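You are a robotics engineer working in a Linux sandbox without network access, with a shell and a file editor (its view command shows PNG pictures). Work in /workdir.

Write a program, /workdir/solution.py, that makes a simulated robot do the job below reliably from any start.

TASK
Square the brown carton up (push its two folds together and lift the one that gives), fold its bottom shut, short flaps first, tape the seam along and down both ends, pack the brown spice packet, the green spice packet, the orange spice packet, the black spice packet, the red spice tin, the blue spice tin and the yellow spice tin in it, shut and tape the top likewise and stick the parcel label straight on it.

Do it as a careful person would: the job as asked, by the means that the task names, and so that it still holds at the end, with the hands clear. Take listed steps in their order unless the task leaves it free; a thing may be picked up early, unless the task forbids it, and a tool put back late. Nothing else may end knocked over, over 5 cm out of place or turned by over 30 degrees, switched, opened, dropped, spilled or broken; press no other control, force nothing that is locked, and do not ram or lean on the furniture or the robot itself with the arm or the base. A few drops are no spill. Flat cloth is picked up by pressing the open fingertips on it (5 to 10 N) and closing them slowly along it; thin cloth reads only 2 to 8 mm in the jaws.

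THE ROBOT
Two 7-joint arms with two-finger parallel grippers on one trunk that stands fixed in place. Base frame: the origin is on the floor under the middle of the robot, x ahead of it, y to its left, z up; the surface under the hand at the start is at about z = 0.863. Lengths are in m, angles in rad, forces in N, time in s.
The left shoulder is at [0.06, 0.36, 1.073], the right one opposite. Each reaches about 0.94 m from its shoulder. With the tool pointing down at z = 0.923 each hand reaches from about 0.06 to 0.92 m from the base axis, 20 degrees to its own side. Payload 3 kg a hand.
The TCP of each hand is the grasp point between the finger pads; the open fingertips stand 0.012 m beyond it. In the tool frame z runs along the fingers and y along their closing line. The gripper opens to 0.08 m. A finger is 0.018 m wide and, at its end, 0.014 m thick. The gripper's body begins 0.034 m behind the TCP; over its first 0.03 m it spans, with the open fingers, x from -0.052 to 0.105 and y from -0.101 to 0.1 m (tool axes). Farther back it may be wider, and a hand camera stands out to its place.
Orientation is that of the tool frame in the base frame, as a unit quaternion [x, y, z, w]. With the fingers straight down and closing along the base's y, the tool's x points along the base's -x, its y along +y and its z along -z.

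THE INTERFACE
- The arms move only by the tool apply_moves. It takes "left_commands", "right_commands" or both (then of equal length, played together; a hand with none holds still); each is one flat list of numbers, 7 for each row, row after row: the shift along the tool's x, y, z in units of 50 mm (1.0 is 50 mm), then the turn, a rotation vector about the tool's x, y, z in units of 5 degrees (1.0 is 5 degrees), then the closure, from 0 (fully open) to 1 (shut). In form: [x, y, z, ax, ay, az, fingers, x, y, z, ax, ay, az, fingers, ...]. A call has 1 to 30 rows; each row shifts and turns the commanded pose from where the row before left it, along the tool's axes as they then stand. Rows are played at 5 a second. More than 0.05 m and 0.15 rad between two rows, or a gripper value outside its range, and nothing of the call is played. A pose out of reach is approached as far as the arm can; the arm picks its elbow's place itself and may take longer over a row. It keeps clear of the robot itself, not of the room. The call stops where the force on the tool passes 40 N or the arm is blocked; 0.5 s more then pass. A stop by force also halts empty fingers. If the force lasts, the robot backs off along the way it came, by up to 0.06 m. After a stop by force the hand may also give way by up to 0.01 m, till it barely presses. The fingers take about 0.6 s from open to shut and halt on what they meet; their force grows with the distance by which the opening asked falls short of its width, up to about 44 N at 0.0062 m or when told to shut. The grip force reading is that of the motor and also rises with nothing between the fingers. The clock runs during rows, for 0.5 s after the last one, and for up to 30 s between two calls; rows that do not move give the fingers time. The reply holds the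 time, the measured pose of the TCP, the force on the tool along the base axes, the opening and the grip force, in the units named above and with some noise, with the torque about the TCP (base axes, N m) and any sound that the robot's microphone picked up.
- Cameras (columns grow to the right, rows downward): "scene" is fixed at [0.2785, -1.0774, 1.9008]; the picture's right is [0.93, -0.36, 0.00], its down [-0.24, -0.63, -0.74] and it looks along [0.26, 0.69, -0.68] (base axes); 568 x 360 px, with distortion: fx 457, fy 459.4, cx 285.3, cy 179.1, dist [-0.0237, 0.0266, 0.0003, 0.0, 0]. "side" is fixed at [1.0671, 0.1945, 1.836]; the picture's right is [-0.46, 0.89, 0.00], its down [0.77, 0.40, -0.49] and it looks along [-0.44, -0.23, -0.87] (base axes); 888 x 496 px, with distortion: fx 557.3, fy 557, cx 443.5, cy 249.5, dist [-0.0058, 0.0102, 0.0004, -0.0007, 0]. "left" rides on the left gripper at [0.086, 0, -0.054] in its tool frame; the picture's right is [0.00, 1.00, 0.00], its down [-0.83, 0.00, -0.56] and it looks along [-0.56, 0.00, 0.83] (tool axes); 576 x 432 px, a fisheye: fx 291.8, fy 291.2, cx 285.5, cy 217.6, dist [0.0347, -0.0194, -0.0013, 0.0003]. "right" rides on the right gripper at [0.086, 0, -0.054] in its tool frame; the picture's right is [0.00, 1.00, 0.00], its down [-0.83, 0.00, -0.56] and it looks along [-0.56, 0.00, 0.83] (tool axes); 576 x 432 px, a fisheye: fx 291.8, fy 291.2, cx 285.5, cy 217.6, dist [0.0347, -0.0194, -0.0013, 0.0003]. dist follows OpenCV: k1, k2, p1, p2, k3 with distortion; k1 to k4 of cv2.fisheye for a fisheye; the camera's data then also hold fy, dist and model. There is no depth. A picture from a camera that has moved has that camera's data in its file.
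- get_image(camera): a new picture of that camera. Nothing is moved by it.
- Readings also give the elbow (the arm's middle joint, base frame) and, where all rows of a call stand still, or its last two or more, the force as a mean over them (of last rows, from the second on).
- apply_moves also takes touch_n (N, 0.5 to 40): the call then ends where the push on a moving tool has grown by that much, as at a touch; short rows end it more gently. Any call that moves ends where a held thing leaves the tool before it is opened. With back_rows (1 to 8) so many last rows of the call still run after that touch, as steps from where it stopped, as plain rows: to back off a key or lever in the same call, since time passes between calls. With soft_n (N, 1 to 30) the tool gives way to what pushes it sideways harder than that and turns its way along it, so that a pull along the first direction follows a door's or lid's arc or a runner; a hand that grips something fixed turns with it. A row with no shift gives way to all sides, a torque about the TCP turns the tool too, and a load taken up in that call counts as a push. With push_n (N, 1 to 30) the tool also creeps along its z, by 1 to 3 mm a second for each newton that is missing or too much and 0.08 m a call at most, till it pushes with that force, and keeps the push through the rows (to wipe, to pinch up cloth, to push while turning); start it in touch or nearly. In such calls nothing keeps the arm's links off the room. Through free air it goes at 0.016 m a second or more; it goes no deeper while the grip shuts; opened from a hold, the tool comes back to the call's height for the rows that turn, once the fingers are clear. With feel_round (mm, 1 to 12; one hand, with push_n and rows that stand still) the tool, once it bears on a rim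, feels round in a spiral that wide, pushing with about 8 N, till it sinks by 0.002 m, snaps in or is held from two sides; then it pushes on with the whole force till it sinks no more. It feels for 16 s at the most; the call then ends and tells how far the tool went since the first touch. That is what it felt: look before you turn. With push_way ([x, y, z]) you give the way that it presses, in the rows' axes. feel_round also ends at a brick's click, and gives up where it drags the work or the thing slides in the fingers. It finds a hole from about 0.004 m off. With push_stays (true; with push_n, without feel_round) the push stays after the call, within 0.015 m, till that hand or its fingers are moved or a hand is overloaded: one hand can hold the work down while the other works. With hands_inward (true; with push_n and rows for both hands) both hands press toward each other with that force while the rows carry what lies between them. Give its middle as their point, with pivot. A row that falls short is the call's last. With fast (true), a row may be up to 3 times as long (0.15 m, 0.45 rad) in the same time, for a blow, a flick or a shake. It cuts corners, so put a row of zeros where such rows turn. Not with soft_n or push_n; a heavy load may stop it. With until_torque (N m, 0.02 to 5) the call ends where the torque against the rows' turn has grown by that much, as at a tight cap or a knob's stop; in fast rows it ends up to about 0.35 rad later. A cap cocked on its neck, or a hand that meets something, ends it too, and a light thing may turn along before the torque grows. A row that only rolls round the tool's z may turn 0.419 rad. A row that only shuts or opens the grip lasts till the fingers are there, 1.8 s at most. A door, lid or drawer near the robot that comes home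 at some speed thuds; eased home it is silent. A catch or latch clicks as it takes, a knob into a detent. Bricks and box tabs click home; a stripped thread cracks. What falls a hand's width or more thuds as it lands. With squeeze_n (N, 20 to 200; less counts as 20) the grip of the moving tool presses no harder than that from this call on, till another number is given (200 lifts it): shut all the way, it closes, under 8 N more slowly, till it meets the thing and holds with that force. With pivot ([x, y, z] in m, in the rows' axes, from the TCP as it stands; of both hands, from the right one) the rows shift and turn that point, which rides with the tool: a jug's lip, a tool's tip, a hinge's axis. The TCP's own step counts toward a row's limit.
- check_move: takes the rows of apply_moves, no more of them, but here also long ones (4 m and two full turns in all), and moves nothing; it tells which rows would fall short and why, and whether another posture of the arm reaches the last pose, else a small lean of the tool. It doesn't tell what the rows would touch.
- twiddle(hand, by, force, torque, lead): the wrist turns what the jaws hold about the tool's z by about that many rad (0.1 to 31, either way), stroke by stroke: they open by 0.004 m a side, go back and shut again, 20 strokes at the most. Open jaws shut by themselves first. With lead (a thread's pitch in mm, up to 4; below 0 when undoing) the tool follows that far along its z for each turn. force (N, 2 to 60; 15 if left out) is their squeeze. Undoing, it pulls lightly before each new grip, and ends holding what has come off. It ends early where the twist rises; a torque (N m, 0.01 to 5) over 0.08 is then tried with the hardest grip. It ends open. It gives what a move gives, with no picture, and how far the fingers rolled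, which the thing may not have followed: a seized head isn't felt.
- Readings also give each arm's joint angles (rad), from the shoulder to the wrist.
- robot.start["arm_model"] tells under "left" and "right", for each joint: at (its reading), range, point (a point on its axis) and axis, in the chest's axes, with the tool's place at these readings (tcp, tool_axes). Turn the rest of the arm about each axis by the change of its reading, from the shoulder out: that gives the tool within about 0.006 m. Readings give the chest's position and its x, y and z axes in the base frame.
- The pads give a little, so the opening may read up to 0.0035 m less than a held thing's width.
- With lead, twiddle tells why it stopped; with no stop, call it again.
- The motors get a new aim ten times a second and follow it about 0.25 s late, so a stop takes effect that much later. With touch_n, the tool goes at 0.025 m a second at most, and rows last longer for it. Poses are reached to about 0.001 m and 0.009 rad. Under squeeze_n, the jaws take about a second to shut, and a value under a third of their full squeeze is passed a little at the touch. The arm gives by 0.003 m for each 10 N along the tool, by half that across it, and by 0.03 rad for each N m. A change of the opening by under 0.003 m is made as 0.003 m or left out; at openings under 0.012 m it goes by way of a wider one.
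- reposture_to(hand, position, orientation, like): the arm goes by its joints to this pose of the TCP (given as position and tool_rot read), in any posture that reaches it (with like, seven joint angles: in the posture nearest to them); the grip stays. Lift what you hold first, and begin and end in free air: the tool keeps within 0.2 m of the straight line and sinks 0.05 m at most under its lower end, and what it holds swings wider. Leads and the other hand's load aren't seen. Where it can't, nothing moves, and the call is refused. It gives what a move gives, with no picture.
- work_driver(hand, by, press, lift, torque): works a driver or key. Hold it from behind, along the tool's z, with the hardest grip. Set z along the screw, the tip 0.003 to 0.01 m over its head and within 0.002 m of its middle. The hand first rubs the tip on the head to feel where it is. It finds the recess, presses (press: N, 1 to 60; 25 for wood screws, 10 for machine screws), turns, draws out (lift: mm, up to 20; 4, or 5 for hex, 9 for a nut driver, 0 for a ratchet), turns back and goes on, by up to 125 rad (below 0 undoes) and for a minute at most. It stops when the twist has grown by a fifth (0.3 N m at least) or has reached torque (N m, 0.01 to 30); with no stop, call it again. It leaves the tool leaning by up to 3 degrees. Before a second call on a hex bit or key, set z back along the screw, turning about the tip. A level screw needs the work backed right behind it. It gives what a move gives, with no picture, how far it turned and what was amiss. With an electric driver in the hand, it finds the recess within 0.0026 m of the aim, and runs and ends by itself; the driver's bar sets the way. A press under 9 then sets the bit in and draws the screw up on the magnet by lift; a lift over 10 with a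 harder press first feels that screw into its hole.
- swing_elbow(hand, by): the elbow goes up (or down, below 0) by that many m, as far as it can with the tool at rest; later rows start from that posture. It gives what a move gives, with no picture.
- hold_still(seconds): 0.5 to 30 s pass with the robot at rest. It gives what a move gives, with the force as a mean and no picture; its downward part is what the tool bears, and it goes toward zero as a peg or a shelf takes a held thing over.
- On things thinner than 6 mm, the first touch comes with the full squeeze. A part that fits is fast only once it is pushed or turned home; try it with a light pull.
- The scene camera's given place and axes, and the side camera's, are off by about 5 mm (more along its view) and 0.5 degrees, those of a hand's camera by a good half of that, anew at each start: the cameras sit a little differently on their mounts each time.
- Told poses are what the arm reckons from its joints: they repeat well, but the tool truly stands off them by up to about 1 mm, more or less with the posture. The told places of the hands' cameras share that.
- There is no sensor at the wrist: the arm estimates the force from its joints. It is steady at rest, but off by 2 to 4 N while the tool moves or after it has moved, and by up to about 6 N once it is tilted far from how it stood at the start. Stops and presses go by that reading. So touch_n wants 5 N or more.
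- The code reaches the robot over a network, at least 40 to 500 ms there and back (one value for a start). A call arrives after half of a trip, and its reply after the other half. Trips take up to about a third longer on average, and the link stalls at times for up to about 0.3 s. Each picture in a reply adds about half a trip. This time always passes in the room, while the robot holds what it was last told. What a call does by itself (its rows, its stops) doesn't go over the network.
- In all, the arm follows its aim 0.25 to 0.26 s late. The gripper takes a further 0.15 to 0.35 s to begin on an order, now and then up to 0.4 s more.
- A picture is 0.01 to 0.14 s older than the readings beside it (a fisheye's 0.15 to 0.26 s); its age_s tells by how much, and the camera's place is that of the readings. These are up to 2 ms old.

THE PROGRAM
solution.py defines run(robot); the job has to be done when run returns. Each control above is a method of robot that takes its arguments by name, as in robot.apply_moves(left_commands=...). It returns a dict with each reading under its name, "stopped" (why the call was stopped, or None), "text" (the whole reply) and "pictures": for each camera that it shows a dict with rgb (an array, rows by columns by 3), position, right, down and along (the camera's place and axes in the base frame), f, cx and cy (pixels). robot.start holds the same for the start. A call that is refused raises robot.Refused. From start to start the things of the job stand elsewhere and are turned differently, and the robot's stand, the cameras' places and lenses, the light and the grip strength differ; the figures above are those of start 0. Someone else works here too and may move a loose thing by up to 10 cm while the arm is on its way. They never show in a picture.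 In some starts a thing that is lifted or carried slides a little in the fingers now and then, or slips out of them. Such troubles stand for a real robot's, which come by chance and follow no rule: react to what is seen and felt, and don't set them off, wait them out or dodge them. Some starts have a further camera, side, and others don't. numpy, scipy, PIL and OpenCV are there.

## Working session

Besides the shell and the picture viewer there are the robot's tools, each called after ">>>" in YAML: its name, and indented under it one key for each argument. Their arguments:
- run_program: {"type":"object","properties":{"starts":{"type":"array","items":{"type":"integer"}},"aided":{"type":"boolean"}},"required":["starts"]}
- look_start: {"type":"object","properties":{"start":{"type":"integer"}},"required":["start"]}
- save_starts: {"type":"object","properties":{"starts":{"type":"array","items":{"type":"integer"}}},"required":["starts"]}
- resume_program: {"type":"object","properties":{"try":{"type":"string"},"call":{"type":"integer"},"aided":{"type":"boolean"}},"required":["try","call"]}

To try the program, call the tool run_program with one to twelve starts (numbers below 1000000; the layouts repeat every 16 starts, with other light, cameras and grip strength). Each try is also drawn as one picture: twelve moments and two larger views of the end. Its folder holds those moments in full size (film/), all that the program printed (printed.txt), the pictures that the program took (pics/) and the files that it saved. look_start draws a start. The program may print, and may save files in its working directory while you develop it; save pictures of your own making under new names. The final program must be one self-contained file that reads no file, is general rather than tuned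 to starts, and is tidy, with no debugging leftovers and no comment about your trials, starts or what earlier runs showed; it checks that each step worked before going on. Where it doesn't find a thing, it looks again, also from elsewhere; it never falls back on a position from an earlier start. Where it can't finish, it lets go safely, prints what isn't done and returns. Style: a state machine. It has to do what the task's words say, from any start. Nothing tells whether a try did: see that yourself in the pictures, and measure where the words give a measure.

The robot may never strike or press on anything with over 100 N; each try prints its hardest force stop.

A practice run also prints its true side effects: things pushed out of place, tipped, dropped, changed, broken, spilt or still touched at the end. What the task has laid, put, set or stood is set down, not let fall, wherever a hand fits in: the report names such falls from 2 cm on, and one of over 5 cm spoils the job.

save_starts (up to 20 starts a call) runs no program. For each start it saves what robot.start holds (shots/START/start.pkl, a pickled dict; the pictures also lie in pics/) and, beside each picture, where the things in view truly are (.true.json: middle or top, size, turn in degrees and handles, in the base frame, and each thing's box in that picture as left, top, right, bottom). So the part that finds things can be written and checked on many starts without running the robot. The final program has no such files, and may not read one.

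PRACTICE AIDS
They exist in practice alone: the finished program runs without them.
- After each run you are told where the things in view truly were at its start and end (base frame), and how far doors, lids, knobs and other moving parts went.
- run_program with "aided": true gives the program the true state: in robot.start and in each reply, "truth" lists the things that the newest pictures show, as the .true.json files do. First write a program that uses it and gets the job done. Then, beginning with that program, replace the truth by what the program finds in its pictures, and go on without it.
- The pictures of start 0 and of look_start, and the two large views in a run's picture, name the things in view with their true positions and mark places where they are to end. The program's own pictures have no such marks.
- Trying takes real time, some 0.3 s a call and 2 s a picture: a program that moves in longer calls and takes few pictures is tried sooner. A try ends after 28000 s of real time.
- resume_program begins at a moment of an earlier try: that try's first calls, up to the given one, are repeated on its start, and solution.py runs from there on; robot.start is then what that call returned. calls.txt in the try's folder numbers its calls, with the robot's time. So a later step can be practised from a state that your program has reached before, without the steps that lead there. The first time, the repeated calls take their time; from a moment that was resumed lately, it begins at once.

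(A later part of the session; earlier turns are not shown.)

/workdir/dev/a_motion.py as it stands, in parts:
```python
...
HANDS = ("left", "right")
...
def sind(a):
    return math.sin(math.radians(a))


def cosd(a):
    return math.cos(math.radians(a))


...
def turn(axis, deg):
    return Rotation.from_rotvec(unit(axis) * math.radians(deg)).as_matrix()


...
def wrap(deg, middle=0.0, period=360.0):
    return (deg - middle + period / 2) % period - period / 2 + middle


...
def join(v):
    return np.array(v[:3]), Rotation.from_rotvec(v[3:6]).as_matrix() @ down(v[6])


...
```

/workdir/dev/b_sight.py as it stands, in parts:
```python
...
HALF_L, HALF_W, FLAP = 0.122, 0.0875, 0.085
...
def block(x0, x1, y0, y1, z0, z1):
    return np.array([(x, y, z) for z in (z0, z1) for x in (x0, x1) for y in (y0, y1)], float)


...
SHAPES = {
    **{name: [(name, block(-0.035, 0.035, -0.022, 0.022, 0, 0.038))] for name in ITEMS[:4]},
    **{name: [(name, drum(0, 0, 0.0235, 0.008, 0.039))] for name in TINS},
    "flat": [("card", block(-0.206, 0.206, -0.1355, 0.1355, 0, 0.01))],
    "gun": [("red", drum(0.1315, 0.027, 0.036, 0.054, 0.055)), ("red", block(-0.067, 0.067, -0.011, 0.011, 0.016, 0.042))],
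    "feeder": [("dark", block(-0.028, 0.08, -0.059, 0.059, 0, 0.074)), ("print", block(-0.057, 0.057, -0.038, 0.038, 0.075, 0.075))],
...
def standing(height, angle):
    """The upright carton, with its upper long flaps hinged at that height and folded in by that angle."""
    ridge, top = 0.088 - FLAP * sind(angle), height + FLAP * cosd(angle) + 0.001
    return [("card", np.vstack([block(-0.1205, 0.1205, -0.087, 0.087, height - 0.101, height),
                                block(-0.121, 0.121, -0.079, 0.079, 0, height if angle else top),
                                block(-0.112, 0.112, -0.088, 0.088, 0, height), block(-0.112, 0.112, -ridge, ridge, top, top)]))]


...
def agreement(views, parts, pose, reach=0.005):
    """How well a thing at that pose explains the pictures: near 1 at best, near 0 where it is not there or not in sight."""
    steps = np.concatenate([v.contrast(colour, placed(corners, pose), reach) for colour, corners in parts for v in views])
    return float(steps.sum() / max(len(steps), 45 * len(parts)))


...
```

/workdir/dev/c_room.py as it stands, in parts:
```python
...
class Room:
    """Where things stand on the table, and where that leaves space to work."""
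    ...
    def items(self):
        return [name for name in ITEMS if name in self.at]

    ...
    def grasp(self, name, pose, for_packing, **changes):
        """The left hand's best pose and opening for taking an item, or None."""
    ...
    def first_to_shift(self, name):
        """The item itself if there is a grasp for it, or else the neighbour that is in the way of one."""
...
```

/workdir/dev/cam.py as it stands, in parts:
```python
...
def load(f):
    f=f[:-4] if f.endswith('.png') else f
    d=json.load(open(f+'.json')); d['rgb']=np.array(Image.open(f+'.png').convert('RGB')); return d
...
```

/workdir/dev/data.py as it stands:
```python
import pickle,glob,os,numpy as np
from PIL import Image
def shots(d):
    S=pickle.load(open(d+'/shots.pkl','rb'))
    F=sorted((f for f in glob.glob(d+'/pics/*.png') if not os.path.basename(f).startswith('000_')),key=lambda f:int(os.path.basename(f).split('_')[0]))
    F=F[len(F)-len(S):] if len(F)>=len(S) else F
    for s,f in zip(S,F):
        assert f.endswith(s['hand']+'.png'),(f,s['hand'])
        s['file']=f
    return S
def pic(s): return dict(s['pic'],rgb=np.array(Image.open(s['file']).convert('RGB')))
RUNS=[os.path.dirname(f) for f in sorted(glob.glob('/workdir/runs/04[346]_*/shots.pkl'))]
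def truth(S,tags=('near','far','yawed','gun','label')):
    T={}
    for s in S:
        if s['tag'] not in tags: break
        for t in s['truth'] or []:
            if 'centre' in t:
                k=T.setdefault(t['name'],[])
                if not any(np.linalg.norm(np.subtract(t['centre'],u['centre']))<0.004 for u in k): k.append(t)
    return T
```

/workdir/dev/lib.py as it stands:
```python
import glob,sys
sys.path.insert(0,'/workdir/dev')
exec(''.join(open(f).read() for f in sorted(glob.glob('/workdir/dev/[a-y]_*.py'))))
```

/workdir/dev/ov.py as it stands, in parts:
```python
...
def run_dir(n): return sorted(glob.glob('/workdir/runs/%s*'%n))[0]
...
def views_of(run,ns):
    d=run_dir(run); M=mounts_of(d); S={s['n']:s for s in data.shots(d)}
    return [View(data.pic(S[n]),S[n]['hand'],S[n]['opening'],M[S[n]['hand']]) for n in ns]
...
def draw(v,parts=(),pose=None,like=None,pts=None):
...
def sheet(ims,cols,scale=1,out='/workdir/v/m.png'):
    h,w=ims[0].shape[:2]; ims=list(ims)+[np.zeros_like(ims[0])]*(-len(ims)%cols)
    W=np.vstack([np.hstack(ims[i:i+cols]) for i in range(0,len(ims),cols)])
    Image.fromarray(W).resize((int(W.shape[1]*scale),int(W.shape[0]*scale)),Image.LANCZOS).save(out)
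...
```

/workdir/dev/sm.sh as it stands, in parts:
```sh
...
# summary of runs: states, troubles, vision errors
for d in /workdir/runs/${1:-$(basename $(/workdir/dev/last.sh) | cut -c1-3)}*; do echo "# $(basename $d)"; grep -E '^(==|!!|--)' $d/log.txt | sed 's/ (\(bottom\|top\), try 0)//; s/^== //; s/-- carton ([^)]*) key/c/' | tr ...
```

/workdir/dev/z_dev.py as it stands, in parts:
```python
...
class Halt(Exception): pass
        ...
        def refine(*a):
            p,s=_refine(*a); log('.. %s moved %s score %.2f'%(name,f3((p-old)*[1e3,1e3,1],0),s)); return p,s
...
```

>>> run_program:
  starts: [16,19,20,21,23,24,27,30]
  aided: true

```text
start 16: the program ran to its end; ended at 371 s after 191 calls; force stops 0; side effects: none; picture: runs/070_start16/film.png
truly, at the start (base frame, m): brown carton middle [0.641, -0.033, 0.865], turned -95.0 degrees; spice packet middle [0.612, 0.194, 0.882], turned -136.0 degrees; brown carton inside top [0.596, -0.029, 0.951], turned -95.0 degrees; spice packet middle [0.784, 0.318, 0.882], turned 28.0 degrees; spice packet middle [0.709, 0.173, 0.882], turned -159.0 degrees; spice packet middle [0.617, 0.358, 0.882], turned 15.0 degrees; spice tin middle [0.496, 0.38, 0.882], turned 55.0 degrees; spice tin middle [0.414, 0.138, 0.882], turned 64.0 degrees; spice tin middle [0.442, 0.253, 0.882], turned -59.0 degrees; parcel label middle [0.662, -0.548, 0.938], turned -79.0 degrees; brown carton back wall middle [0.626, -0.202, 0.875], turned to 178.0 degrees (shut 90.0, open 0.0); brown carton back bottom flap middle [0.532, -0.194, 0.875], turned to 0.0 degrees (shut 90.0, open 0.0); brown carton back top flap middle [0.719, -0.21, 0.875], turned to 0.0 degrees (shut 90.0, open 0.0); brown carton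 right wall middle [0.623, -0.237, 0.868], turned to 2.0 degrees (shut 90.0, open 0.0); brown carton left wall middle [0.644, 0.002, 0.872], turned to 2.0 degrees (shut 90.0, open 0.0); brown carton front bottom flap middle [0.547, -0.025, 0.865], turned to 0.0 degrees (shut 90.0, open 0.0)
truly, at the end (base frame, m): brown carton middle [0.529, -0.068, 0.999], turned -4.0 degrees; spice packet middle [0.577, 0.23, 0.882], turned -180.0 degrees; brown carton inside top [0.536, 0.019, 1.044], turned -4.0 degrees; spice packet middle [0.784, 0.318, 0.882], turned 28.0 degrees; spice packet middle [0.709, 0.173, 0.882], turned -159.0 degrees; spice packet middle [0.617, 0.358, 0.882], turned 15.0 degrees; spice tin middle [0.496, 0.38, 0.882], turned 55.0 degrees; spice tin middle [0.378, 0.166, 0.882], turned 59.0 degrees; spice tin middle [0.442, 0.253, 0.882], turned -59.0 degrees; parcel label middle [0.662, -0.548, 0.938], turned -79.0 degrees; red tape gun middle [0.714, -0.346, 0.892], turned 5.0 degrees; label feeder middle [0.687, -0.543, 0.9], turned -79.0 degrees; brown carton back bottom flap middle [0.545, 0.074, 1.079], turned to 47.3 degrees (shut 90.0, open 0.0); brown carton front bottom flap middle [0.532, -0.033, 1.076], turned to 52.6 degrees (shut 90.0, open 0.0); brown carton left bottom flap middle [0.46, 0.024, 1.047], turned to 88.7 degrees (shut 90.0, open 0.0); brown carton back wall middle [0.547, 0.105, 0.999], turned to 91.7 degrees (shut 90.0, open 0.0)
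truly, parts that move: brown carton back wall turns from 90 (shut) to 0 (open) degrees: 178 at the start, 90.4 to 178 on the way, 91.7 at the end; brown carton back bottom flap turns from 90 (shut) to 0 (open) degrees: 0 at the start, -0.2 to 87.4 on the way, 47.3 at the end; brown carton back top flap turns from 90 (shut) to 0 (open) degrees: 0 at the start, 0 to 0.1 on the way, 0.1 at the end; brown carton right wall turns from 90 (shut) to 0 (open) degrees: 2 at the start, 2 to 132.3 on the way, 88.3 at the end; brown carton left wall turns from 90 (shut) to 0 (open) degrees: 2 at the start, 2 to 132.3 on the way, 88.3 at the end; brown carton front bottom flap turns from 90 (shut) to 0 (open) degrees: 0 at the start, -0.1 to 90 on the way, 52.6 at the end; brown carton right bottom flap turns from 90 (shut) to 0 (open) degrees: -0 at the start, -1.2 to 118.8 on the way, 88.5 at the end; brown carton right top flap turns from 90 (shut) to 0 (open) degrees: -0 at the start, -0 to -0 on the way, -0 at the end
tape: not where it was: gun
tape: not where it was: gun
tape: not where it was: gun
tape: not where it was: gun
tape: not where it was: gun
Not done: the step 'tape' (bottom, 0 items packed) and all that follows it.

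start 19: the program ran to its end; ended at 629 s after 309 calls; force stops 0; side effects: none; picture: runs/070_start19/film.png
truly, at the start (base frame, m): brown carton middle [0.559, -0.065, 0.865], turned -160.0 degrees; spice packet middle [0.725, 0.085, 0.882], turned -144.0 degrees; brown carton inside top [0.544, -0.023, 0.951], turned -160.0 degrees; spice packet middle [0.529, 0.157, 0.882], turned -87.0 degrees; spice packet middle [0.482, 0.28, 0.882], turned 118.0 degrees; spice packet middle [0.761, 0.348, 0.882], turned 143.0 degrees; spice tin middle [0.496, 0.448, 0.882], turned -153.0 degrees; spice tin middle [0.625, 0.27, 0.882], turned -81.0 degrees; spice tin middle [0.645, 0.346, 0.882], turned 117.0 degrees; parcel label middle [0.698, -0.514, 0.938], turned -82.0 degrees; brown carton left top flap middle [0.623, -0.137, 0.872], turned to 0.0 degrees (shut 90.0, open 0.0); brown carton front top flap middle [0.592, -0.153, 0.865], turned to 0.0 degrees (shut 90.0, open 0.0); brown carton left wall middle [0.592, -0.053, 0.872], turned to 2.0 degrees (shut 90.0, open 0.0); brown carton back top flap middle [0.432, -0.211, 0.875], turned to 0.0 degrees (shut 90.0, open 0.0); red tape gun middle [0.606, -0.338, 0.892], turned 11.0 degrees; brown carton back wall middle [0.4, -0.123, 0.875], turned to 178.0 degrees (shut 90.0, open 0.0)
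truly, at the end (base frame, m): brown carton middle [0.531, -0.07, 0.999], turned -4.0 degrees; spice packet middle [0.389, 0.196, 0.882], turned -45.0 degrees; brown carton inside top [0.537, 0.017, 1.044], turned -4.0 degrees; spice packet middle [0.309, 0.137, 0.882], turned -45.0 degrees; spice packet middle [0.482, 0.28, 0.882], turned 118.0 degrees; spice packet middle [0.761, 0.348, 0.882], turned 143.0 degrees; spice tin middle [0.496, 0.448, 0.882], turned -153.0 degrees; spice tin middle [0.551, 0.356, 0.882], turned -83.0 degrees; spice tin middle [0.645, 0.346, 0.882], turned 117.0 degrees; parcel label middle [0.698, -0.514, 0.938], turned -82.0 degrees; red tape gun middle [0.606, -0.338, 0.892], turned 11.0 degrees; brown carton back bottom flap middle [0.543, 0.072, 1.08], turned to 46.6 degrees (shut 90.0, open 0.0); label feeder middle [0.724, -0.51, 0.9], turned -82.0 degrees; brown carton front bottom flap middle [0.533, -0.036, 1.076], turned to 52.5 degrees (shut 90.0, open 0.0); brown carton back wall middle [0.546, 0.103, 0.999], turned to 91.0 degrees (shut 90.0, open 0.0); brown carton left bottom flap middle [0.46, 0.022, 1.048], turned to 88.2 degrees (shut 90.0, open 0.0)
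truly, parts that move: brown carton left top flap turns from 90 (shut) to 0 (open) degrees: 0 at the start, 0 to 0 on the way, 0 at the end; brown carton front top flap turns from 90 (shut) to 0 (open) degrees: 0 at the start, 0 to 1.4 on the way, 1.4 at the end; brown carton left wall turns from 90 (shut) to 0 (open) degrees: 2 at the start, 2 to 131.1 on the way, 89 at the end; brown carton back top flap turns from 90 (shut) to 0 (open) degrees: 0 at the start, 0 to 0.1 on the way, 0.1 at the end; brown carton back wall turns from 90 (shut) to 0 (open) degrees: 178 at the start, 90.7 to 178 on the way, 91 at the end; brown carton right top flap turns from 90 (shut) to 0 (open) degrees: -0 at the start, -0 to -0 on the way, 0 at the end; brown carton right wall turns from 90 (shut) to 0 (open) degrees: 2 at the start, 2 to 131.1 on the way, 89 at the end; brown carton left bottom flap turns from 90 (shut) to 0 (open) degrees: 0 at the start, -1 to 118.3 on the way, 88.2 at the end
tape: not where it was: gun
tape: not where it was: gun
tape: not where it was: gun
tape: not where it was: gun
tape: not where it was: gun
Not done: the step 'tape' (bottom, 0 items packed) and all that follows it.

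start 20: the program ran to its end; ended at 409 s after 190 calls; force stops 0; side effects: none; picture: runs/070_start20/film.png
truly, at the start (base frame, m): brown carton middle [0.627, -0.018, 0.865], turned -91.0 degrees; spice packet middle [0.581, 0.194, 0.882], turned -63.0 degrees; brown carton inside top [0.582, -0.017, 0.951], turned -91.0 degrees; spice packet middle [0.528, 0.305, 0.882], turned 166.0 degrees; spice packet middle [0.74, 0.237, 0.882], turned -49.0 degrees; spice packet middle [0.834, 0.336, 0.882], turned 168.0 degrees; spice tin middle [0.498, 0.204, 0.882], turned 84.0 degrees; spice tin middle [0.397, 0.052, 0.882], turned -33.0 degrees; spice tin middle [0.434, 0.32, 0.882], turned -63.0 degrees; parcel label middle [0.683, -0.546, 0.938], turned -93.0 degrees; brown carton back wall middle [0.624, -0.187, 0.875], turned to 178.0 degrees (shut 90.0, open 0.0); brown carton back bottom flap middle [0.53, -0.186, 0.875], turned to 0.0 degrees (shut 90.0, open 0.0); brown carton front bottom flap middle [0.533, -0.016, 0.865], turned to 0.0 degrees (shut 90.0, open 0.0); brown carton back top flap middle [0.718, -0.189, 0.875], turned to 0.0 degrees (shut 90.0, open 0.0); brown carton left bottom flap middle [0.538, 0.019, 0.872], turned to 0.0 degrees (shut 90.0, open 0.0); brown carton left wall middle [0.628, 0.018, 0.872], turned to 2.0 degrees (shut 90.0, open 0.0)
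truly, at the end (base frame, m): brown carton middle [0.531, -0.066, 0.999], turned -4.0 degrees; spice packet middle [0.639, 0.305, 0.882], turned -90.0 degrees; brown carton inside top [0.536, 0.021, 1.044], turned -4.0 degrees; spice packet middle [0.528, 0.305, 0.882], turned 166.0 degrees; spice packet middle [0.74, 0.237, 0.882], turned -49.0 degrees; spice packet middle [0.834, 0.336, 0.882], turned 168.0 degrees; spice tin middle [0.46, 0.223, 0.882], turned 100.0 degrees; spice tin middle [0.319, 0.103, 0.882], turned -38.0 degrees; spice tin middle [0.434, 0.32, 0.882], turned -63.0 degrees; parcel label middle [0.683, -0.546, 0.938], turned -93.0 degrees; red tape gun middle [0.53, -0.39, 0.892], turned 13.0 degrees; brown carton back bottom flap middle [0.543, 0.075, 1.079], turned to 48.3 degrees (shut 90.0, open 0.0); label feeder middle [0.709, -0.547, 0.9], turned -93.0 degrees; brown carton left bottom flap middle [0.46, 0.025, 1.047], turned to 88.3 degrees (shut 90.0, open 0.0); brown carton back wall middle [0.546, 0.107, 0.999], turned to 91.2 degrees (shut 90.0, open 0.0); brown carton front bottom flap middle [0.533, -0.032, 1.077], turned to 52.2 degrees (shut 90.0, open 0.0)
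truly, parts that move: brown carton back wall turns from 90 (shut) to 0 (open) degrees: 178 at the start, 90.4 to 178 on the way, 91.2 at the end; brown carton back bottom flap turns from 90 (shut) to 0 (open) degrees: 0 at the start, -0.7 to 88.6 on the way, 48.3 at the end; brown carton front bottom flap turns from 90 (shut) to 0 (open) degrees: 0 at the start, 0 to 89.4 on the way, 52.2 at the end; brown carton back top flap turns from 90 (shut) to 0 (open) degrees: 0 at the start, 0 to 0 on the way, 0 at the end; brown carton left bottom flap turns from 90 (shut) to 0 (open) degrees: 0 at the start, -0.5 to 119.4 on the way, 88.3 at the end; brown carton left wall turns from 90 (shut) to 0 (open) degrees: 2 at the start, 2 to 131.3 on the way, 88.8 at the end; brown carton left top flap turns from 90 (shut) to 0 (open) degrees: 0 at the start, 0 to 0 on the way, 0 at the end; brown carton right wall turns from 90 (shut) to 0 (open) degrees: 2 at the start, 2 to 131.3 on the way, 88.8 at the end
tape: not where it was: gun
tape: not where it was: gun
tape: not where it was: gun
tape: not where it was: gun
tape: not where it was: gun
Not done: the step 'tape' (bottom, 0 items packed) and all that follows it.

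start 21: the program ran to its end; ended at 522 s after 240 calls; force stops 0; side effects: none; picture: runs/070_start21/film.png
truly, at the start (base frame, m): spice packet middle [0.539, 0.234, 0.882], turned -160.0 degrees; brown carton inside top [0.536, 0.034, 0.951], turned 174.0 degrees; spice packet middle [0.582, 0.367, 0.882], turned -21.0 degrees; spice packet middle [0.8, 0.203, 0.882], turned -88.0 degrees; spice packet middle [0.773, 0.385, 0.882], turned 91.0 degrees; spice tin middle [0.456, 0.321, 0.882], turned -41.0 degrees; spice tin middle [0.442, 0.208, 0.882], turned -125.0 degrees; spice tin middle [0.651, 0.256, 0.882], turned 77.0 degrees; parcel label middle [0.687, -0.543, 0.938], turned -96.0 degrees; brown carton left wall middle [0.567, -0.014, 0.872], turned to 2.0 degrees (shut 90.0, open 0.0); brown carton left top flap middle [0.558, -0.103, 0.872], turned to 0.0 degrees (shut 90.0, open 0.0); brown carton front top flap middle [0.522, -0.104, 0.865], turned to 0.0 degrees (shut 90.0, open 0.0); brown carton left bottom flap middle [0.576, 0.076, 0.872], turned to 0.0 degrees (shut 90.0, open 0.0); brown carton front bottom flap middle [0.541, 0.083, 0.865], turned to 0.0 degrees (shut 90.0, open 0.0); brown carton back wall middle [0.363, 0.007, 0.875], turned to 178.0 degrees (shut 90.0, open 0.0); brown carton back top flap middle [0.353, -0.086, 0.875], turned to 0.0 degrees (shut 90.0, open 0.0)
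truly, at the end (base frame, m): brown carton middle [0.528, -0.069, 0.999], turned -4.0 degrees; spice packet middle [0.539, 0.234, 0.882], turned -160.0 degrees; spice packet middle [0.582, 0.367, 0.882], turned -21.0 degrees; spice packet middle [0.8, 0.203, 0.882], turned -88.0 degrees; spice packet middle [0.773, 0.385, 0.882], turned 91.0 degrees; spice tin middle [0.456, 0.321, 0.882], turned -41.0 degrees; spice tin middle [0.442, 0.208, 0.882], turned -125.0 degrees; spice tin middle [0.651, 0.256, 0.882], turned 77.0 degrees; parcel label middle [0.687, -0.543, 0.938], turned -96.0 degrees; red tape gun middle [0.569, -0.419, 0.892], turned 2.0 degrees; brown carton back bottom flap middle [0.543, 0.071, 1.079], turned to 48.8 degrees (shut 90.0, open 0.0); label feeder middle [0.713, -0.546, 0.9], turned -96.0 degrees; brown carton back wall middle [0.545, 0.103, 0.999], turned to 91.9 degrees (shut 90.0, open 0.0); brown carton left bottom flap middle [0.458, 0.021, 1.047], turned to 88.8 degrees (shut 90.0, open 0.0); brown carton front bottom flap middle [0.53, -0.035, 1.076], turned to 52.8 degrees (shut 90.0, open 0.0); brown carton right bottom flap middle [0.615, 0.013, 1.047], turned to 88.7 degrees (shut 90.0, open 0.0)
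truly, parts that move: brown carton left wall turns from 90 (shut) to 0 (open) degrees: 2 at the start, 2 to 131.2 on the way, 88.1 at the end; brown carton left top flap turns from 90 (shut) to 0 (open) degrees: 0 at the start, 0 to 0 on the way, 0 at the end; brown carton front top flap turns from 90 (shut) to 0 (open) degrees: 0 at the start, 0 to 2.1 on the way, 2.1 at the end; brown carton left bottom flap turns from 90 (shut) to 0 (open) degrees: 0 at the start, -0.8 to 118.5 on the way, 88.8 at the end; brown carton front bottom flap turns from 90 (shut) to 0 (open) degrees: 0 at the start, 0 to 90 on the way, 52.8 at the end; brown carton back wall turns from 90 (shut) to 0 (open) degrees: 178 at the start, 90.8 to 178 on the way, 91.9 at the end; brown carton back top flap turns from 90 (shut) to 0 (open) degrees: 0 at the start, 0 to 1.2 on the way, 1.2 at the end; brown carton back bottom flap turns from 90 (shut) to 0 (open) degrees: 0 at the start, -0.9 to 88.7 on the way, 48.8 at the end
tape: not where it was: gun
tape: not where it was: gun
tape: not where it was: gun
tape: not where it was: gun
tape: not where it was: gun
Not done: the step 'tape' (bottom, 0 items packed) and all that follows it.

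start 23: the program ran to its end; ended at 147 s after 88 calls; force stops 0; side effects: none; picture: runs/070_start23/film.png
truly, at the start (base frame, m): brown carton middle [0.656, 0.046, 0.865], turned -88.0 degrees; spice packet middle [0.707, 0.298, 0.882], turned -91.0 degrees; brown carton inside top [0.611, 0.045, 0.951], turned -88.0 degrees; spice packet middle [0.894, 0.273, 0.882], turned 27.0 degrees; spice packet middle [0.767, 0.422, 0.882], turned 178.0 degrees; spice packet middle [0.664, 0.414, 0.882], turned -151.0 degrees; spice tin middle [0.626, 0.216, 0.882], turned 27.0 degrees; spice tin middle [0.478, 0.198, 0.882], turned 113.0 degrees; spice tin middle [0.567, 0.301, 0.882], turned 73.0 degrees; parcel label middle [0.785, -0.483, 0.938], turned -97.0 degrees; brown carton back wall middle [0.662, -0.123, 0.875], turned to 178.0 degrees (shut 90.0, open 0.0); brown carton back bottom flap middle [0.568, -0.127, 0.875], turned to 0.0 degrees (shut 90.0, open 0.0); brown carton back top flap middle [0.755, -0.12, 0.875], turned to 0.0 degrees (shut 90.0, open 0.0); brown carton right top flap middle [0.753, -0.155, 0.868], turned to -0.0 degrees (shut 90.0, open 0.0); red tape gun middle [0.646, -0.314, 0.892], turned 10.0 degrees; brown carton front bottom flap middle [0.562, 0.043, 0.865], turned to 0.0 degrees (shut 90.0, open 0.0)
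truly, at the end (base frame, m): brown carton middle [0.656, 0.046, 0.865], turned -88.0 degrees; spice packet middle [0.707, 0.298, 0.882], turned -91.0 degrees; brown carton inside top [0.611, 0.045, 0.951], turned -88.0 degrees; spice packet middle [0.95, 0.285, 0.882], turned 28.0 degrees; spice packet middle [0.767, 0.422, 0.882], turned 178.0 degrees; spice packet middle [0.664, 0.414, 0.882], turned -151.0 degrees; spice tin middle [0.626, 0.216, 0.882], turned 27.0 degrees; spice tin middle [0.478, 0.198, 0.882], turned 113.0 degrees; spice tin middle [0.567, 0.301, 0.882], turned 73.0 degrees; parcel label middle [0.785, -0.483, 0.938], turned -97.0 degrees; brown carton left top flap middle [0.744, 0.085, 0.872], turned to 0.0 degrees (shut 90.0, open 0.0); brown carton left wall middle [0.654, 0.082, 0.872], turned to 2.0 degrees (shut 90.0, open 0.0); brown carton front top flap middle [0.749, 0.05, 0.865], turned to 0.0 degrees (shut 90.0, open 0.0); brown carton left bottom flap middle [0.564, 0.078, 0.872], turned to 0.0 degrees (shut 90.0, open 0.0)
truly, parts that move: brown carton back wall turns from 90 (shut) to 0 (open) degrees: 178 at the start, 178 to 178 on the way, 178 at the end; brown carton back bottom flap turns from 90 (shut) to 0 (open) degrees: 0 at the start, 0 to 0 on the way, 0 at the end; brown carton back top flap turns from 90 (shut) to 0 (open) degrees: 0 at the start, 0 to 0 on the way, 0 at the end; brown carton right top flap turns from 90 (shut) to 0 (open) degrees: -0 at the start, -0 to -0 on the way, -0 at the end; brown carton front bottom flap turns from 90 (shut) to 0 (open) degrees: 0 at the start, 0 to 0 on the way, 0 at the end; brown carton left bottom flap turns from 90 (shut) to 0 (open) degrees: 0 at the start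, 0 to 0 on the way, 0 at the end; brown carton left top flap turns from 90 (shut) to 0 (open) degrees: 0 at the start, 0 to 0 on the way, 0 at the end; brown carton left wall turns from 90 (shut) to 0 (open) degrees: 2 at the start, 2 to 2 on the way, 2 at the end
clear: not where it was: green
clear: there is no room to shift an item
clear: there is no room to shift an item
clear: there is no room to shift an item
clear: there is no room to shift an item
clear: there is no room to shift an item
clear: there is no room to shift an item
clear: there is no room to shift an item
clear: there is no room to shift an item
Not done: the step 'clear' (bottom, 0 items packed) and all that follows it.

start 24: the program ran to its end; ended at 487 s after 227 calls; force stops 0; side effects: none; picture: runs/070_start24/film.png
truly, at the start (base frame, m): brown carton middle [0.622, -0.019, 0.865], turned -53.0 degrees; spice packet middle [0.685, 0.235, 0.882], turned 6.0 degrees; brown carton inside top [0.586, -0.046, 0.951], turned -53.0 degrees; spice packet middle [0.69, 0.411, 0.882], turned -150.0 degrees; spice packet middle [0.789, 0.151, 0.882], turned -61.0 degrees; spice packet middle [0.727, 0.323, 0.882], turned 95.0 degrees; spice tin middle [0.596, 0.255, 0.882], turned -120.0 degrees; spice tin middle [0.511, 0.193, 0.882], turned -50.0 degrees; spice tin middle [0.554, 0.352, 0.882], turned 173.0 degrees; parcel label middle [0.694, -0.57, 0.938], turned -87.0 degrees; brown carton back bottom flap middle [0.648, -0.211, 0.875], turned to 0.0 degrees (shut 90.0, open 0.0); brown carton right bottom flap middle [0.672, -0.237, 0.868], turned to -0.0 degrees (shut 90.0, open 0.0); brown carton back wall middle [0.724, -0.155, 0.875], turned to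 178.0 degrees (shut 90.0, open 0.0); brown carton front bottom flap middle [0.547, -0.075, 0.865], turned to 0.0 degrees (shut 90.0, open 0.0); red tape gun middle [0.667, -0.405, 0.892], turned 6.0 degrees; brown carton left bottom flap middle [0.529, -0.045, 0.872], turned to 0.0 degrees (shut 90.0, open 0.0)
truly, at the end (base frame, m): brown carton middle [0.532, -0.069, 0.999], turned -4.0 degrees; spice packet middle [0.47, 0.288, 0.882], turned 45.0 degrees; brown carton inside top [0.537, 0.018, 1.044], turned -4.0 degrees; spice packet middle [0.69, 0.411, 0.882], turned -150.0 degrees; spice packet middle [0.789, 0.151, 0.882], turned -61.0 degrees; spice packet middle [0.727, 0.323, 0.882], turned 95.0 degrees; spice tin middle [0.596, 0.255, 0.882], turned -120.0 degrees; spice tin middle [0.545, 0.282, 0.882], turned -51.0 degrees; spice tin middle [0.554, 0.352, 0.882], turned 173.0 degrees; parcel label middle [0.694, -0.57, 0.938], turned -87.0 degrees; red tape gun middle [0.657, -0.394, 0.892], turned 6.0 degrees; label feeder middle [0.72, -0.568, 0.9], turned -87.0 degrees; brown carton back bottom flap middle [0.547, 0.072, 1.079], turned to 48.2 degrees (shut 90.0, open 0.0); brown carton back wall middle [0.549, 0.104, 0.999], turned to 92.2 degrees (shut 90.0, open 0.0); brown carton left bottom flap middle [0.461, 0.021, 1.047], turned to 88.9 degrees (shut 90.0, open 0.0); brown carton front bottom flap middle [0.534, -0.034, 1.076], turned to 52.5 degrees (shut 90.0, open 0.0)
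truly, parts that move: brown carton back bottom flap turns from 90 (shut) to 0 (open) degrees: 0 at the start, -0.3 to 88.2 on the way, 48.2 at the end; brown carton right bottom flap turns from 90 (shut) to 0 (open) degrees: -0 at the start, -1.6 to 118 on the way, 88.8 at the end; brown carton back wall turns from 90 (shut) to 0 (open) degrees: 178 at the start, 48.2 to 178 on the way, 92.2 at the end; brown carton front bottom flap turns from 90 (shut) to 0 (open) degrees: 0 at the start, 0 to 89.5 on the way, 52.5 at the end; brown carton left bottom flap turns from 90 (shut) to 0 (open) degrees: 0 at the start, -0.7 to 120.7 on the way, 88.9 at the end; brown carton left top flap turns from 90 (shut) to 0 (open) degrees: 0 at the start, 0 to 0 on the way, -0 at the end; brown carton front top flap turns from 90 (shut) to 0 (open) degrees: 0 at the start, 0 to 1.6 on the way, 1.6 at the end; brown carton left wall turns from 90 (shut) to 0 (open) degrees: 2 at the start, 2 to 131.8 on the way, 87.8 at the end
clear: not where it was: blue
tape: not where it was: gun
tape: not where it was: gun
tape: not where it was: gun
tape: not where it was: gun
tape: not where it was: gun
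Not done: the step 'tape' (bottom, 0 items packed) and all that follows it.

start 27: the program ran to its end; ended at 406 s after 191 calls; force stops 0; side effects: none; picture: runs/070_start27/film.png
truly, at the start (base frame, m): spice packet middle [0.882, 0.293, 0.882], turned -171.0 degrees; brown carton inside top [0.554, 0.046, 0.951], turned -109.0 degrees; spice packet middle [0.487, 0.441, 0.882], turned -3.0 degrees; spice packet middle [0.762, 0.311, 0.882], turned -59.0 degrees; spice packet middle [0.601, 0.336, 0.882], turned 151.0 degrees; spice tin middle [0.557, 0.252, 0.882], turned -176.0 degrees; spice tin middle [0.495, 0.345, 0.882], turned 33.0 degrees; spice tin middle [0.672, 0.216, 0.882], turned -134.0 degrees; parcel label middle [0.68, -0.49, 0.938], turned -106.0 degrees; brown carton back wall middle [0.541, -0.129, 0.875], turned to 178.0 degrees (shut 90.0, open 0.0); brown carton back bottom flap middle [0.452, -0.099, 0.875], turned to 0.0 degrees (shut 90.0, open 0.0); brown carton right wall middle [0.529, -0.163, 0.868], turned to 2.0 degrees (shut 90.0, open 0.0); brown carton right bottom flap middle [0.444, -0.133, 0.868], turned to -0.0 degrees (shut 90.0, open 0.0); brown carton back top flap middle [0.63, -0.159, 0.875], turned to 0.0 degrees (shut 90.0, open 0.0); brown carton right top flap middle [0.615, -0.191, 0.868], turned to -0.0 degrees (shut 90.0, open 0.0); brown carton front bottom flap middle [0.507, 0.062, 0.865], turned to 0.0 degrees (shut 90.0, open 0.0)
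truly, at the end (base frame, m): brown carton middle [0.53, -0.067, 0.999], turned -4.0 degrees; spice packet middle [0.726, 0.432, 0.882], turned 135.0 degrees; brown carton inside top [0.536, 0.019, 1.044], turned -4.0 degrees; spice packet middle [0.487, 0.441, 0.882], turned -3.0 degrees; spice packet middle [0.762, 0.311, 0.882], turned -59.0 degrees; spice packet middle [0.601, 0.336, 0.882], turned 151.0 degrees; spice tin middle [0.557, 0.252, 0.882], turned -176.0 degrees; spice tin middle [0.495, 0.345, 0.882], turned 33.0 degrees; spice tin middle [0.719, 0.28, 0.882], turned -135.0 degrees; parcel label middle [0.68, -0.49, 0.938], turned -106.0 degrees; red tape gun middle [0.585, -0.358, 0.892], turned 5.0 degrees; brown carton back bottom flap middle [0.542, 0.073, 1.078], turned to 49.4 degrees (shut 90.0, open 0.0); label feeder middle [0.705, -0.497, 0.9], turned -106.0 degrees; brown carton front bottom flap middle [0.532, -0.033, 1.077], turned to 52.0 degrees (shut 90.0, open 0.0); brown carton back wall middle [0.544, 0.106, 0.999], turned to 91.0 degrees (shut 90.0, open 0.0); brown carton left bottom flap middle [0.458, 0.024, 1.048], turned to 88.2 degrees (shut 90.0, open 0.0)
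truly, parts that move: brown carton back wall turns from 90 (shut) to 0 (open) degrees: 178 at the start, 90.8 to 178 on the way, 91 at the end; brown carton back bottom flap turns from 90 (shut) to 0 (open) degrees: 0 at the start, -1.5 to 90 on the way, 49.4 at the end; brown carton right wall turns from 90 (shut) to 0 (open) degrees: 2 at the start, 2 to 131.2 on the way, 89 at the end; brown carton right bottom flap turns from 90 (shut) to 0 (open) degrees: -0 at the start, -1.9 to 119.1 on the way, 88.1 at the end; brown carton back top flap turns from 90 (shut) to 0 (open) degrees: 0 at the start, 0 to 0.1 on the way, 0.1 at the end; brown carton right top flap turns from 90 (shut) to 0 (open) degrees: -0 at the start, -0 to -0 on the way, -0 at the end; brown carton front bottom flap turns from 90 (shut) to 0 (open) degrees: 0 at the start, 0 to 89.1 on the way, 52 at the end; brown carton left bottom flap turns from 90 (shut) to 0 (open) degrees: 0 at the start, -1.1 to 121.2 on the way, 88.2 at the end
clear: not where it was: yellow
tape: not where it was: gun
tape: not where it was: gun
tape: not where it was: gun
tape: not where it was: gun
tape: not where it was: gun
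Not done: the step 'tape' (bottom, 0 items packed) and all that follows it.

start 30: the program ran to its end; ended at 423 s after 193 calls; force stops 0; side effects: none; picture: runs/070_start30/film.png
truly, at the start (base frame, m): brown carton middle [0.636, -0.056, 0.865], turned -80.0 degrees; spice packet middle [0.773, 0.138, 0.882], turned 167.0 degrees; brown carton inside top [0.593, -0.064, 0.951], turned -80.0 degrees; spice packet middle [0.828, 0.215, 0.882], turned 14.0 degrees; spice packet middle [0.415, 0.107, 0.882], turned 137.0 degrees; spice packet middle [0.704, 0.316, 0.882], turned -113.0 degrees; spice tin middle [0.676, 0.222, 0.882], turned -61.0 degrees; spice tin middle [0.581, 0.179, 0.882], turned -94.0 degrees; spice tin middle [0.561, 0.303, 0.882], turned -105.0 degrees; parcel label middle [0.676, -0.613, 0.938], turned -89.0 degrees; brown carton back bottom flap middle [0.574, -0.24, 0.875], turned to 0.0 degrees (shut 90.0, open 0.0); brown carton front bottom flap middle [0.544, -0.072, 0.865], turned to 0.0 degrees (shut 90.0, open 0.0); brown carton left bottom flap middle [0.542, -0.037, 0.872], turned to 0.0 degrees (shut 90.0, open 0.0); brown carton back wall middle [0.666, -0.223, 0.875], turned to 178.0 degrees (shut 90.0, open 0.0); brown carton left wall middle [0.63, -0.022, 0.872], turned to 2.0 degrees (shut 90.0, open 0.0); brown carton left top flap middle [0.719, -0.006, 0.872], turned to 0.0 degrees (shut 90.0, open 0.0)
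truly, at the end (base frame, m): brown carton middle [0.53, -0.069, 0.999], turned -4.0 degrees; spice packet middle [0.773, 0.138, 0.882], turned 167.0 degrees; spice packet middle [0.828, 0.215, 0.882], turned 14.0 degrees; spice packet middle [0.37, 0.165, 0.882], turned -135.0 degrees; spice packet middle [0.704, 0.316, 0.882], turned -113.0 degrees; spice tin middle [0.676, 0.222, 0.882], turned -61.0 degrees; spice tin middle [0.488, 0.226, 0.882], turned -92.0 degrees; spice tin middle [0.561, 0.303, 0.882], turned -105.0 degrees; parcel label middle [0.676, -0.613, 0.938], turned -89.0 degrees; red tape gun middle [0.778, -0.419, 0.892], turned -3.0 degrees; label feeder middle [0.702, -0.613, 0.9], turned -89.0 degrees; brown carton back bottom flap middle [0.543, 0.072, 1.079], turned to 48.4 degrees (shut 90.0, open 0.0); brown carton left bottom flap middle [0.459, 0.022, 1.048], turned to 88.2 degrees (shut 90.0, open 0.0); brown carton back wall middle [0.545, 0.104, 0.999], turned to 91.0 degrees (shut 90.0, open 0.0); brown carton front bottom flap middle [0.533, -0.035, 1.076], turned to 52.5 degrees (shut 90.0, open 0.0); brown carton right bottom flap middle [0.616, 0.013, 1.048], turned to 88.0 degrees (shut 90.0, open 0.0)
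truly, parts that move: brown carton back bottom flap turns from 90 (shut) to 0 (open) degrees: 0 at the start, -0.8 to 88.7 on the way, 48.4 at the end; brown carton front bottom flap turns from 90 (shut) to 0 (open) degrees: 0 at the start, 0 to 90 on the way, 52.5 at the end; brown carton left bottom flap turns from 90 (shut) to 0 (open) degrees: 0 at the start, -0.7 to 119.7 on the way, 88.2 at the end; brown carton back wall turns from 90 (shut) to 0 (open) degrees: 178 at the start, 49.2 to 178 on the way, 91 at the end; brown carton left wall turns from 90 (shut) to 0 (open) degrees: 2 at the start, 2 to 130.8 on the way, 89 at the end; brown carton left top flap turns from 90 (shut) to 0 (open) degrees: 0 at the start, 0 to 0 on the way, -0 at the end; brown carton back top flap turns from 90 (shut) to 0 (open) degrees: 0 at the start, 0 to 0.1 on the way, 0.1 at the end; brown carton front top flap turns from 90 (shut) to 0 (open) degrees: 0 at the start, 0 to 0 on the way, 0 at the end
tape: not where it was: gun
tape: not where it was: gun
tape: not where it was: gun
tape: not where it was: gun
tape: not where it was: gun
Not done: the step 'tape' (bottom, 0 items packed) and all that follows it.
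```

```bash
cd /workdir
for s in 16 19 20 21 24 27 30; do echo -n "$s: "; grep -E '^(\.\. gun|-- carton)' runs/070_start$s/log.txt | sed 's/-- carton ([^)]*) key/c/; s/.. gun moved/g/; s/score //; s/err//' | uniq | head -13 | tr '\n' ';'; echo; done
cat > v/t7.py <<'E'
exec(open('/workdir/dev/ov.py').read())
ims=[]
for st in (16,20,21,27):
    run='070_start%d'%st; d=run_dir(run); S=[s for s in data.shots(d) if s['hand']=='right' and s['tag']=='tape']
    at=pickle.load(open(d+'/states.pkl','rb'))[-1]['at']
    k=2 if st==16 else 1
    v,=views_of(run,[S[k]['n']]); ims.append(draw(v,SHAPES['gun'],at['gun']))
sheet(ims,4,0.6)
E
python3 v/t7.py
```

```text
16: c 0 (-0,-2,0.4);c 0 (-1,-3,-0.0);c 0 (-1,-4,-0.2);c 84 (8,89,-0.4);c 84 (0,3,-0.5);c 0 (0,0,-0.2);c 0 (0,2,-0.4);c 45 (3,-2,-4.1);g (-0,0,-0) 0.84;g (0,1,0) 0.84;g (28,-5,-7) 0.19;c 45 (3,-1,-4.0);g (-1,1,-0) 0.84;
19: c 0 (0,-2,0.3);c 0 (1,-2,-0.0);c 0 (2,0,-0.2);c 0 (1,-1,-0.1);c 0 (1,-0,-0.1);c 0 (1,-1,-0.0);c 0 (1,0,0.0);c 0 (0,-1,-0.4);c 0 (0,-0,-0.4);c 0 (0,-2,-0.5);c 0 (0,-1,-0.5);c 0 (2,-2,0.2);c 0 (1,-2,0.3);
20: c 0 (-1,-5,0.2);c 0 (-1,-6,-0.3);c 0 (-2,-5,-0.3);c 77 (-5,87,-0.8);c 77 (-0,1,-0.9);c 0 (-0,0,0.3);c 0 (-1,-0,0.3);c 60 (1,-0,-0.5);g (-2,0,-0) 0.86;g (23,5,-0) 0.24;c 45 (1,-0,-0.5);g (-1,1,-0) 0.86;g (22,4,-1) 0.28;
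21: c 0 ;c 0 (-2,-3,-0.4);c 0 (-1,-4,-0.0);c 0 (-2,-4,-0.0);c 0 (-1,-3,0.1);c 0 (-1,-3,0.3);c 0 (-3,-4,-0.6);c 0 (-3,-3,-0.6);c 0 (-2,-4,-0.5);c 84 (27,84,-0.4);c 84 (0,3,-0.4);c 0 (0,0,-0.3);c 0 (2,1,-1.4);
24: c 0 (2,-2,-0.1);c 0 (2,-4,-0.3);c 0 (2,-4,-0.2);c 0 (2,-4,0.5);c 0 (1,-3,0.4);c 0 (1,-3,0.5);c 84 (-12,80,0.1);c 84 (1,-4,0.3);c 0 (-0,0,-0.7);c 0 (2,1,-1.2);c 45 (1,-1,-3.9);g (-0,0,-0) 0.86;g (-2,8,3) 0.15;
27: c 0 (-3,-5,-0.1);c 0 (-3,-4,-0.6);c 0 (-3,-4,-0.7);c 84 (21,83,0.0);c 84 (-1,0,0.0);c 0 (-2,-2,-0.2);c 0 (1,-2,-0.9);c 45 (-0,-3,-0.4);g (-0,1,-0) 0.86;g (3,6,-2) 0.13;c 45 (-0,-3,-1.0);g (-1,0,-0) 0.86;g (2,7,-1) 0.12;
30: c 0 (1,-3,0.2);c 0 (-0,-4,0.4);c 77 (-1,87,-0.6);c 77 (0,1,-0.7);c 0 (-1,1,0.4);c 0 (1,2,0.0);c 60 (2,1,-0.1);g (-1,0,-0) 0.86;g (0,0,-0) 0.85;g (2,6,0) 0.12;c 90 (1,-0,-0.5);g (-1,-0,0) 0.85;g (2,6,-1) 0.13;
```

View /workdir/v/m.png

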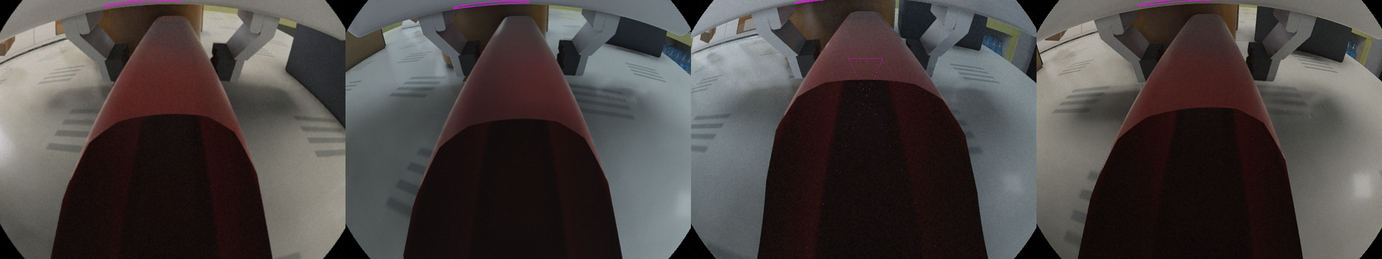

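```bash
cd /workdir; for s in 23 24 27; do grep -B4 -m1 '^!!' runs/070_start$s/log.txt | grep -v img | sed 's/ C(.*//' | cut -c1-120; done
cat > v/t7.py <<'E'
exec(open('/workdir/dev/ov.py').read())
S=pickle.load(open(run_dir('070_start23')+'/states.pkl','rb'))[-1]; r=Room(); r.at=S['at']; r.edges=S['edges']
print({k:np.round(v,3).tolist() for k,v in r.at.items() if k in('green','leaflet','flat')},r.edges)
g=r.grasp('green',r.at['green'],False); print(g and (np.round(g[0],3),np.round(g[1],2).tolist(),g[2]), r.first_to_shift('green'))
ims=[]
for st in (16,24):
    run='070_start%d'%st; d=run_dir(run); sh=[s for s in data.shots(d) if s['tag']=='fold' and s['hand'] in HANDS][-2:]
    V=views_of(run,[s['n'] for s in sh]); T={t['name']:t for t in sh[0]['truth']}; c=T['brown carton']; e=turn(Z,c['yaw'])@X; C=np.array(c['centre'])+0.0872*np.cross(Z,e)
    true=np.array([C[0],C[1],c['yaw']+180])
    for ang in (45,50,55,60):
        print(st,ang,' '.join('%.2f'%agreement(V,standing(0.187,ang),true+[0,0,dy]) for dy in range(-6,5,1)), np.round((refine(V,standing(0.187,ang),true,0.03)[0]-true)*[1e3,1e3,1],1))
    ims+=[draw(v,standing(0.187,50),true) for v in V]
sheet(ims,4,0.65)
E
python3 v/t7.py
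```

```text
== clear (bottom, try 0) @9
#10  t25 L(0.8785,0.3085,0.9577) F(-2.0,-0.7,-0.1) o0.0800
.. green moved (57,11,1) score 0.86
!! clear: not where it was: green
#22  t53 L(0.5124,0.1946,0.9289) F(1.1,0.7,-0.1) o0.0650
#23  t55 L(0.5127,0.1941,0.8891) F(0.4,-0.4,1.9) o0.0650
.. blue moved (10,-10,-6) score 0.00
!! clear: not where it was: blue
#22  t53 L(0.6727,0.2173,0.9297) F(-0.4,2.1,0.7) o0.0660
#23  t55 L(0.6726,0.2172,0.8898) F(-0.8,0.8,1.3) o0.0660
.. yellow moved (0,0,0) score 0.00
!! clear: not where it was: yellow
{'flat': [0.66, -0.042, -87.57], 'leaflet': [0.856, -0.0, -6.32], 'green': [0.952, 0.285, 27.072]} (np.float64(0.23000000000000007), np.float64(0.5225863757417365))
None None
16 45 0.19 0.20 0.20 0.20 0.21 0.21 0.21 0.22 0.22 0.22 0.22 [ 3.  -2.1 -4. ]
16 50 0.23 0.23 0.23 0.23 0.24 0.25 0.25 0.25 0.26 0.25 0.24 [ 4.2  4.3 -2.8]
16 55 0.20 0.21 0.22 0.23 0.24 0.25 0.25 0.25 0.24 0.23 0.21 [ 3.2  0.3 -3.1]
16 60 0.18 0.20 0.21 0.23 0.24 0.24 0.24 0.25 0.24 0.23 0.21 [ 3.3  1.6 -2.7]
24 45 0.27 0.28 0.29 0.29 0.27 0.25 0.23 0.21 0.20 0.20 0.19 [ 1.3 -1.3 -4. ]
24 50 0.28 0.30 0.32 0.32 0.32 0.31 0.29 0.27 0.25 0.24 0.22 [ 1.6  4.6 -1.1]
24 55 0.23 0.26 0.28 0.29 0.30 0.28 0.27 0.25 0.24 0.23 0.21 [ 1.6 -0.4 -2.9]
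24 60 0.21 0.24 0.27 0.28 0.28 0.27 0.26 0.25 0.24 0.23 0.20 [ 1.7 -0.4 -2.9]
```

View /workdir/v/m.png

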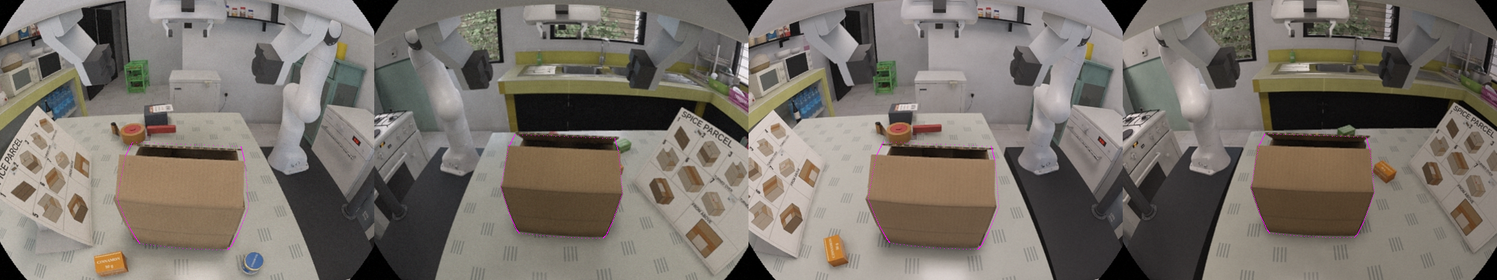

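```bash
cd /workdir; cat > v/t9.py <<'E'
exec(open('/workdir/dev/ov.py').read())
def cases():
    for run,tag,h in [('070_start%d'%s,'fold',0.187) for s in (16,19,20,21,24,27,30)]+[('065','tape',0.103)]:
        d=run_dir(run); sh=[s for s in data.shots(d) if s['tag']==tag and s['hand'] in HANDS]; sh=sh[-2:] if tag=='fold' else sh[:2]
        V=views_of(run,[s['n'] for s in sh]); T={t['name']:t for s in sh for t in s['truth']}
        c=T['brown carton']; b=T['brown carton back wall']; C=(np.array(c['centre'])+b['centre'])/2
        yield run[-2:],V,np.array([C[0],C[1],wrap(c['yaw'],176,180)]),h
def body(h): return np.vstack([block(-0.1205,0.1205,-0.087,0.087,h-0.101,h),block(-0.121,0.121,-0.079,0.079,0,h),block(-0.112,0.112,-0.088,0.088,0,h)])
def flaps(h,a): return [('card',np.array([(x,k*y,z) for x in(-0.118,0.118) for y,z in((0.088,h),(0.088-FLAP*sind(a),h+FLAP*cosd(a)))])) for k in(-1,1)]
M={'now':lambda h:standing(h,50),'body':lambda h:[('card',body(h))],'plain':lambda h:[('card',block(-0.122,0.122,-0.088,0.088,0,h))],'b+f':lambda h:[('card',body(h))]+flaps(h,50)}
if __name__=='__main__':
  ims=[]
  for name,V,true,h in cases():
    o=name
    for k,m in M.items():
        p,s=refine(V,m(h),true+[0.004,-0.004,2],0.03); o+=' | %s %s %.2f'%(k,np.round((p-true)*[1e3,1e3,1],1).tolist(),s)
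    print(o)
    if name in('16','24'): ims+=[draw(v,M['body'](h),true,like='card')[170:400,130:450] for v in V]
  sheet(ims,4,1.15)
E
python3 v/t9.py
```

```text
16 | now [1.2, 4.8, -2.8] 0.37 | body [0.5, 2.4, -2.5] 0.29 | plain [0.5, 2.7, -4.0] 0.28 | b+f [0.6, 6.7, -1.4] 0.23
19 | now [0.3, 2.8, -1.5] 0.44 | body [0.4, 0.9, -0.9] 0.38 | plain [0.8, 0.6, -1.7] 0.32 | b+f [0.7, 4.5, -1.2] 0.23
20 | now [-0.4, 1.2, -1.2] 0.47 | body [-0.7, -0.0, -0.8] 0.36 | plain [-0.4, 0.2, -2.2] 0.31 | b+f [-0.2, 2.3, -0.8] 0.26
21 | now [0.4, 3.3, -2.9] 0.38 | body [0.0, 1.3, -2.4] 0.31 | plain [-1.1, 3.1, -2.5] 0.29 | b+f [0.6, 4.1, -1.9] 0.22
24 | now [-1.5, 5.5, -0.4] 0.39 | body [-0.7, 0.3, -2.7] 0.30 | plain [-0.3, 0.8, -3.1] 0.28 | b+f [-0.7, 6.1, -0.8] 0.23
27 | now [-1.1, -1.7, -0.5] 0.46 | body [-1.0, -2.0, -0.2] 0.35 | plain [-0.7, -1.6, -0.8] 0.30 | b+f [-0.8, -0.8, -0.5] 0.25
30 | now [0.2, 2.3, -0.5] 0.45 | body [-0.0, 0.6, -0.5] 0.42 | plain [0.0, 0.5, -1.2] 0.36 | b+f [0.3, 4.3, -0.7] 0.23
65 | now [1.4, 0.2, 0.4] 0.31 | body [1.2, 0.4, 0.5] 0.29 | plain [1.6, 0.8, 0.3] 0.28 | b+f [1.4, 1.6, 0.2] 0.17
```

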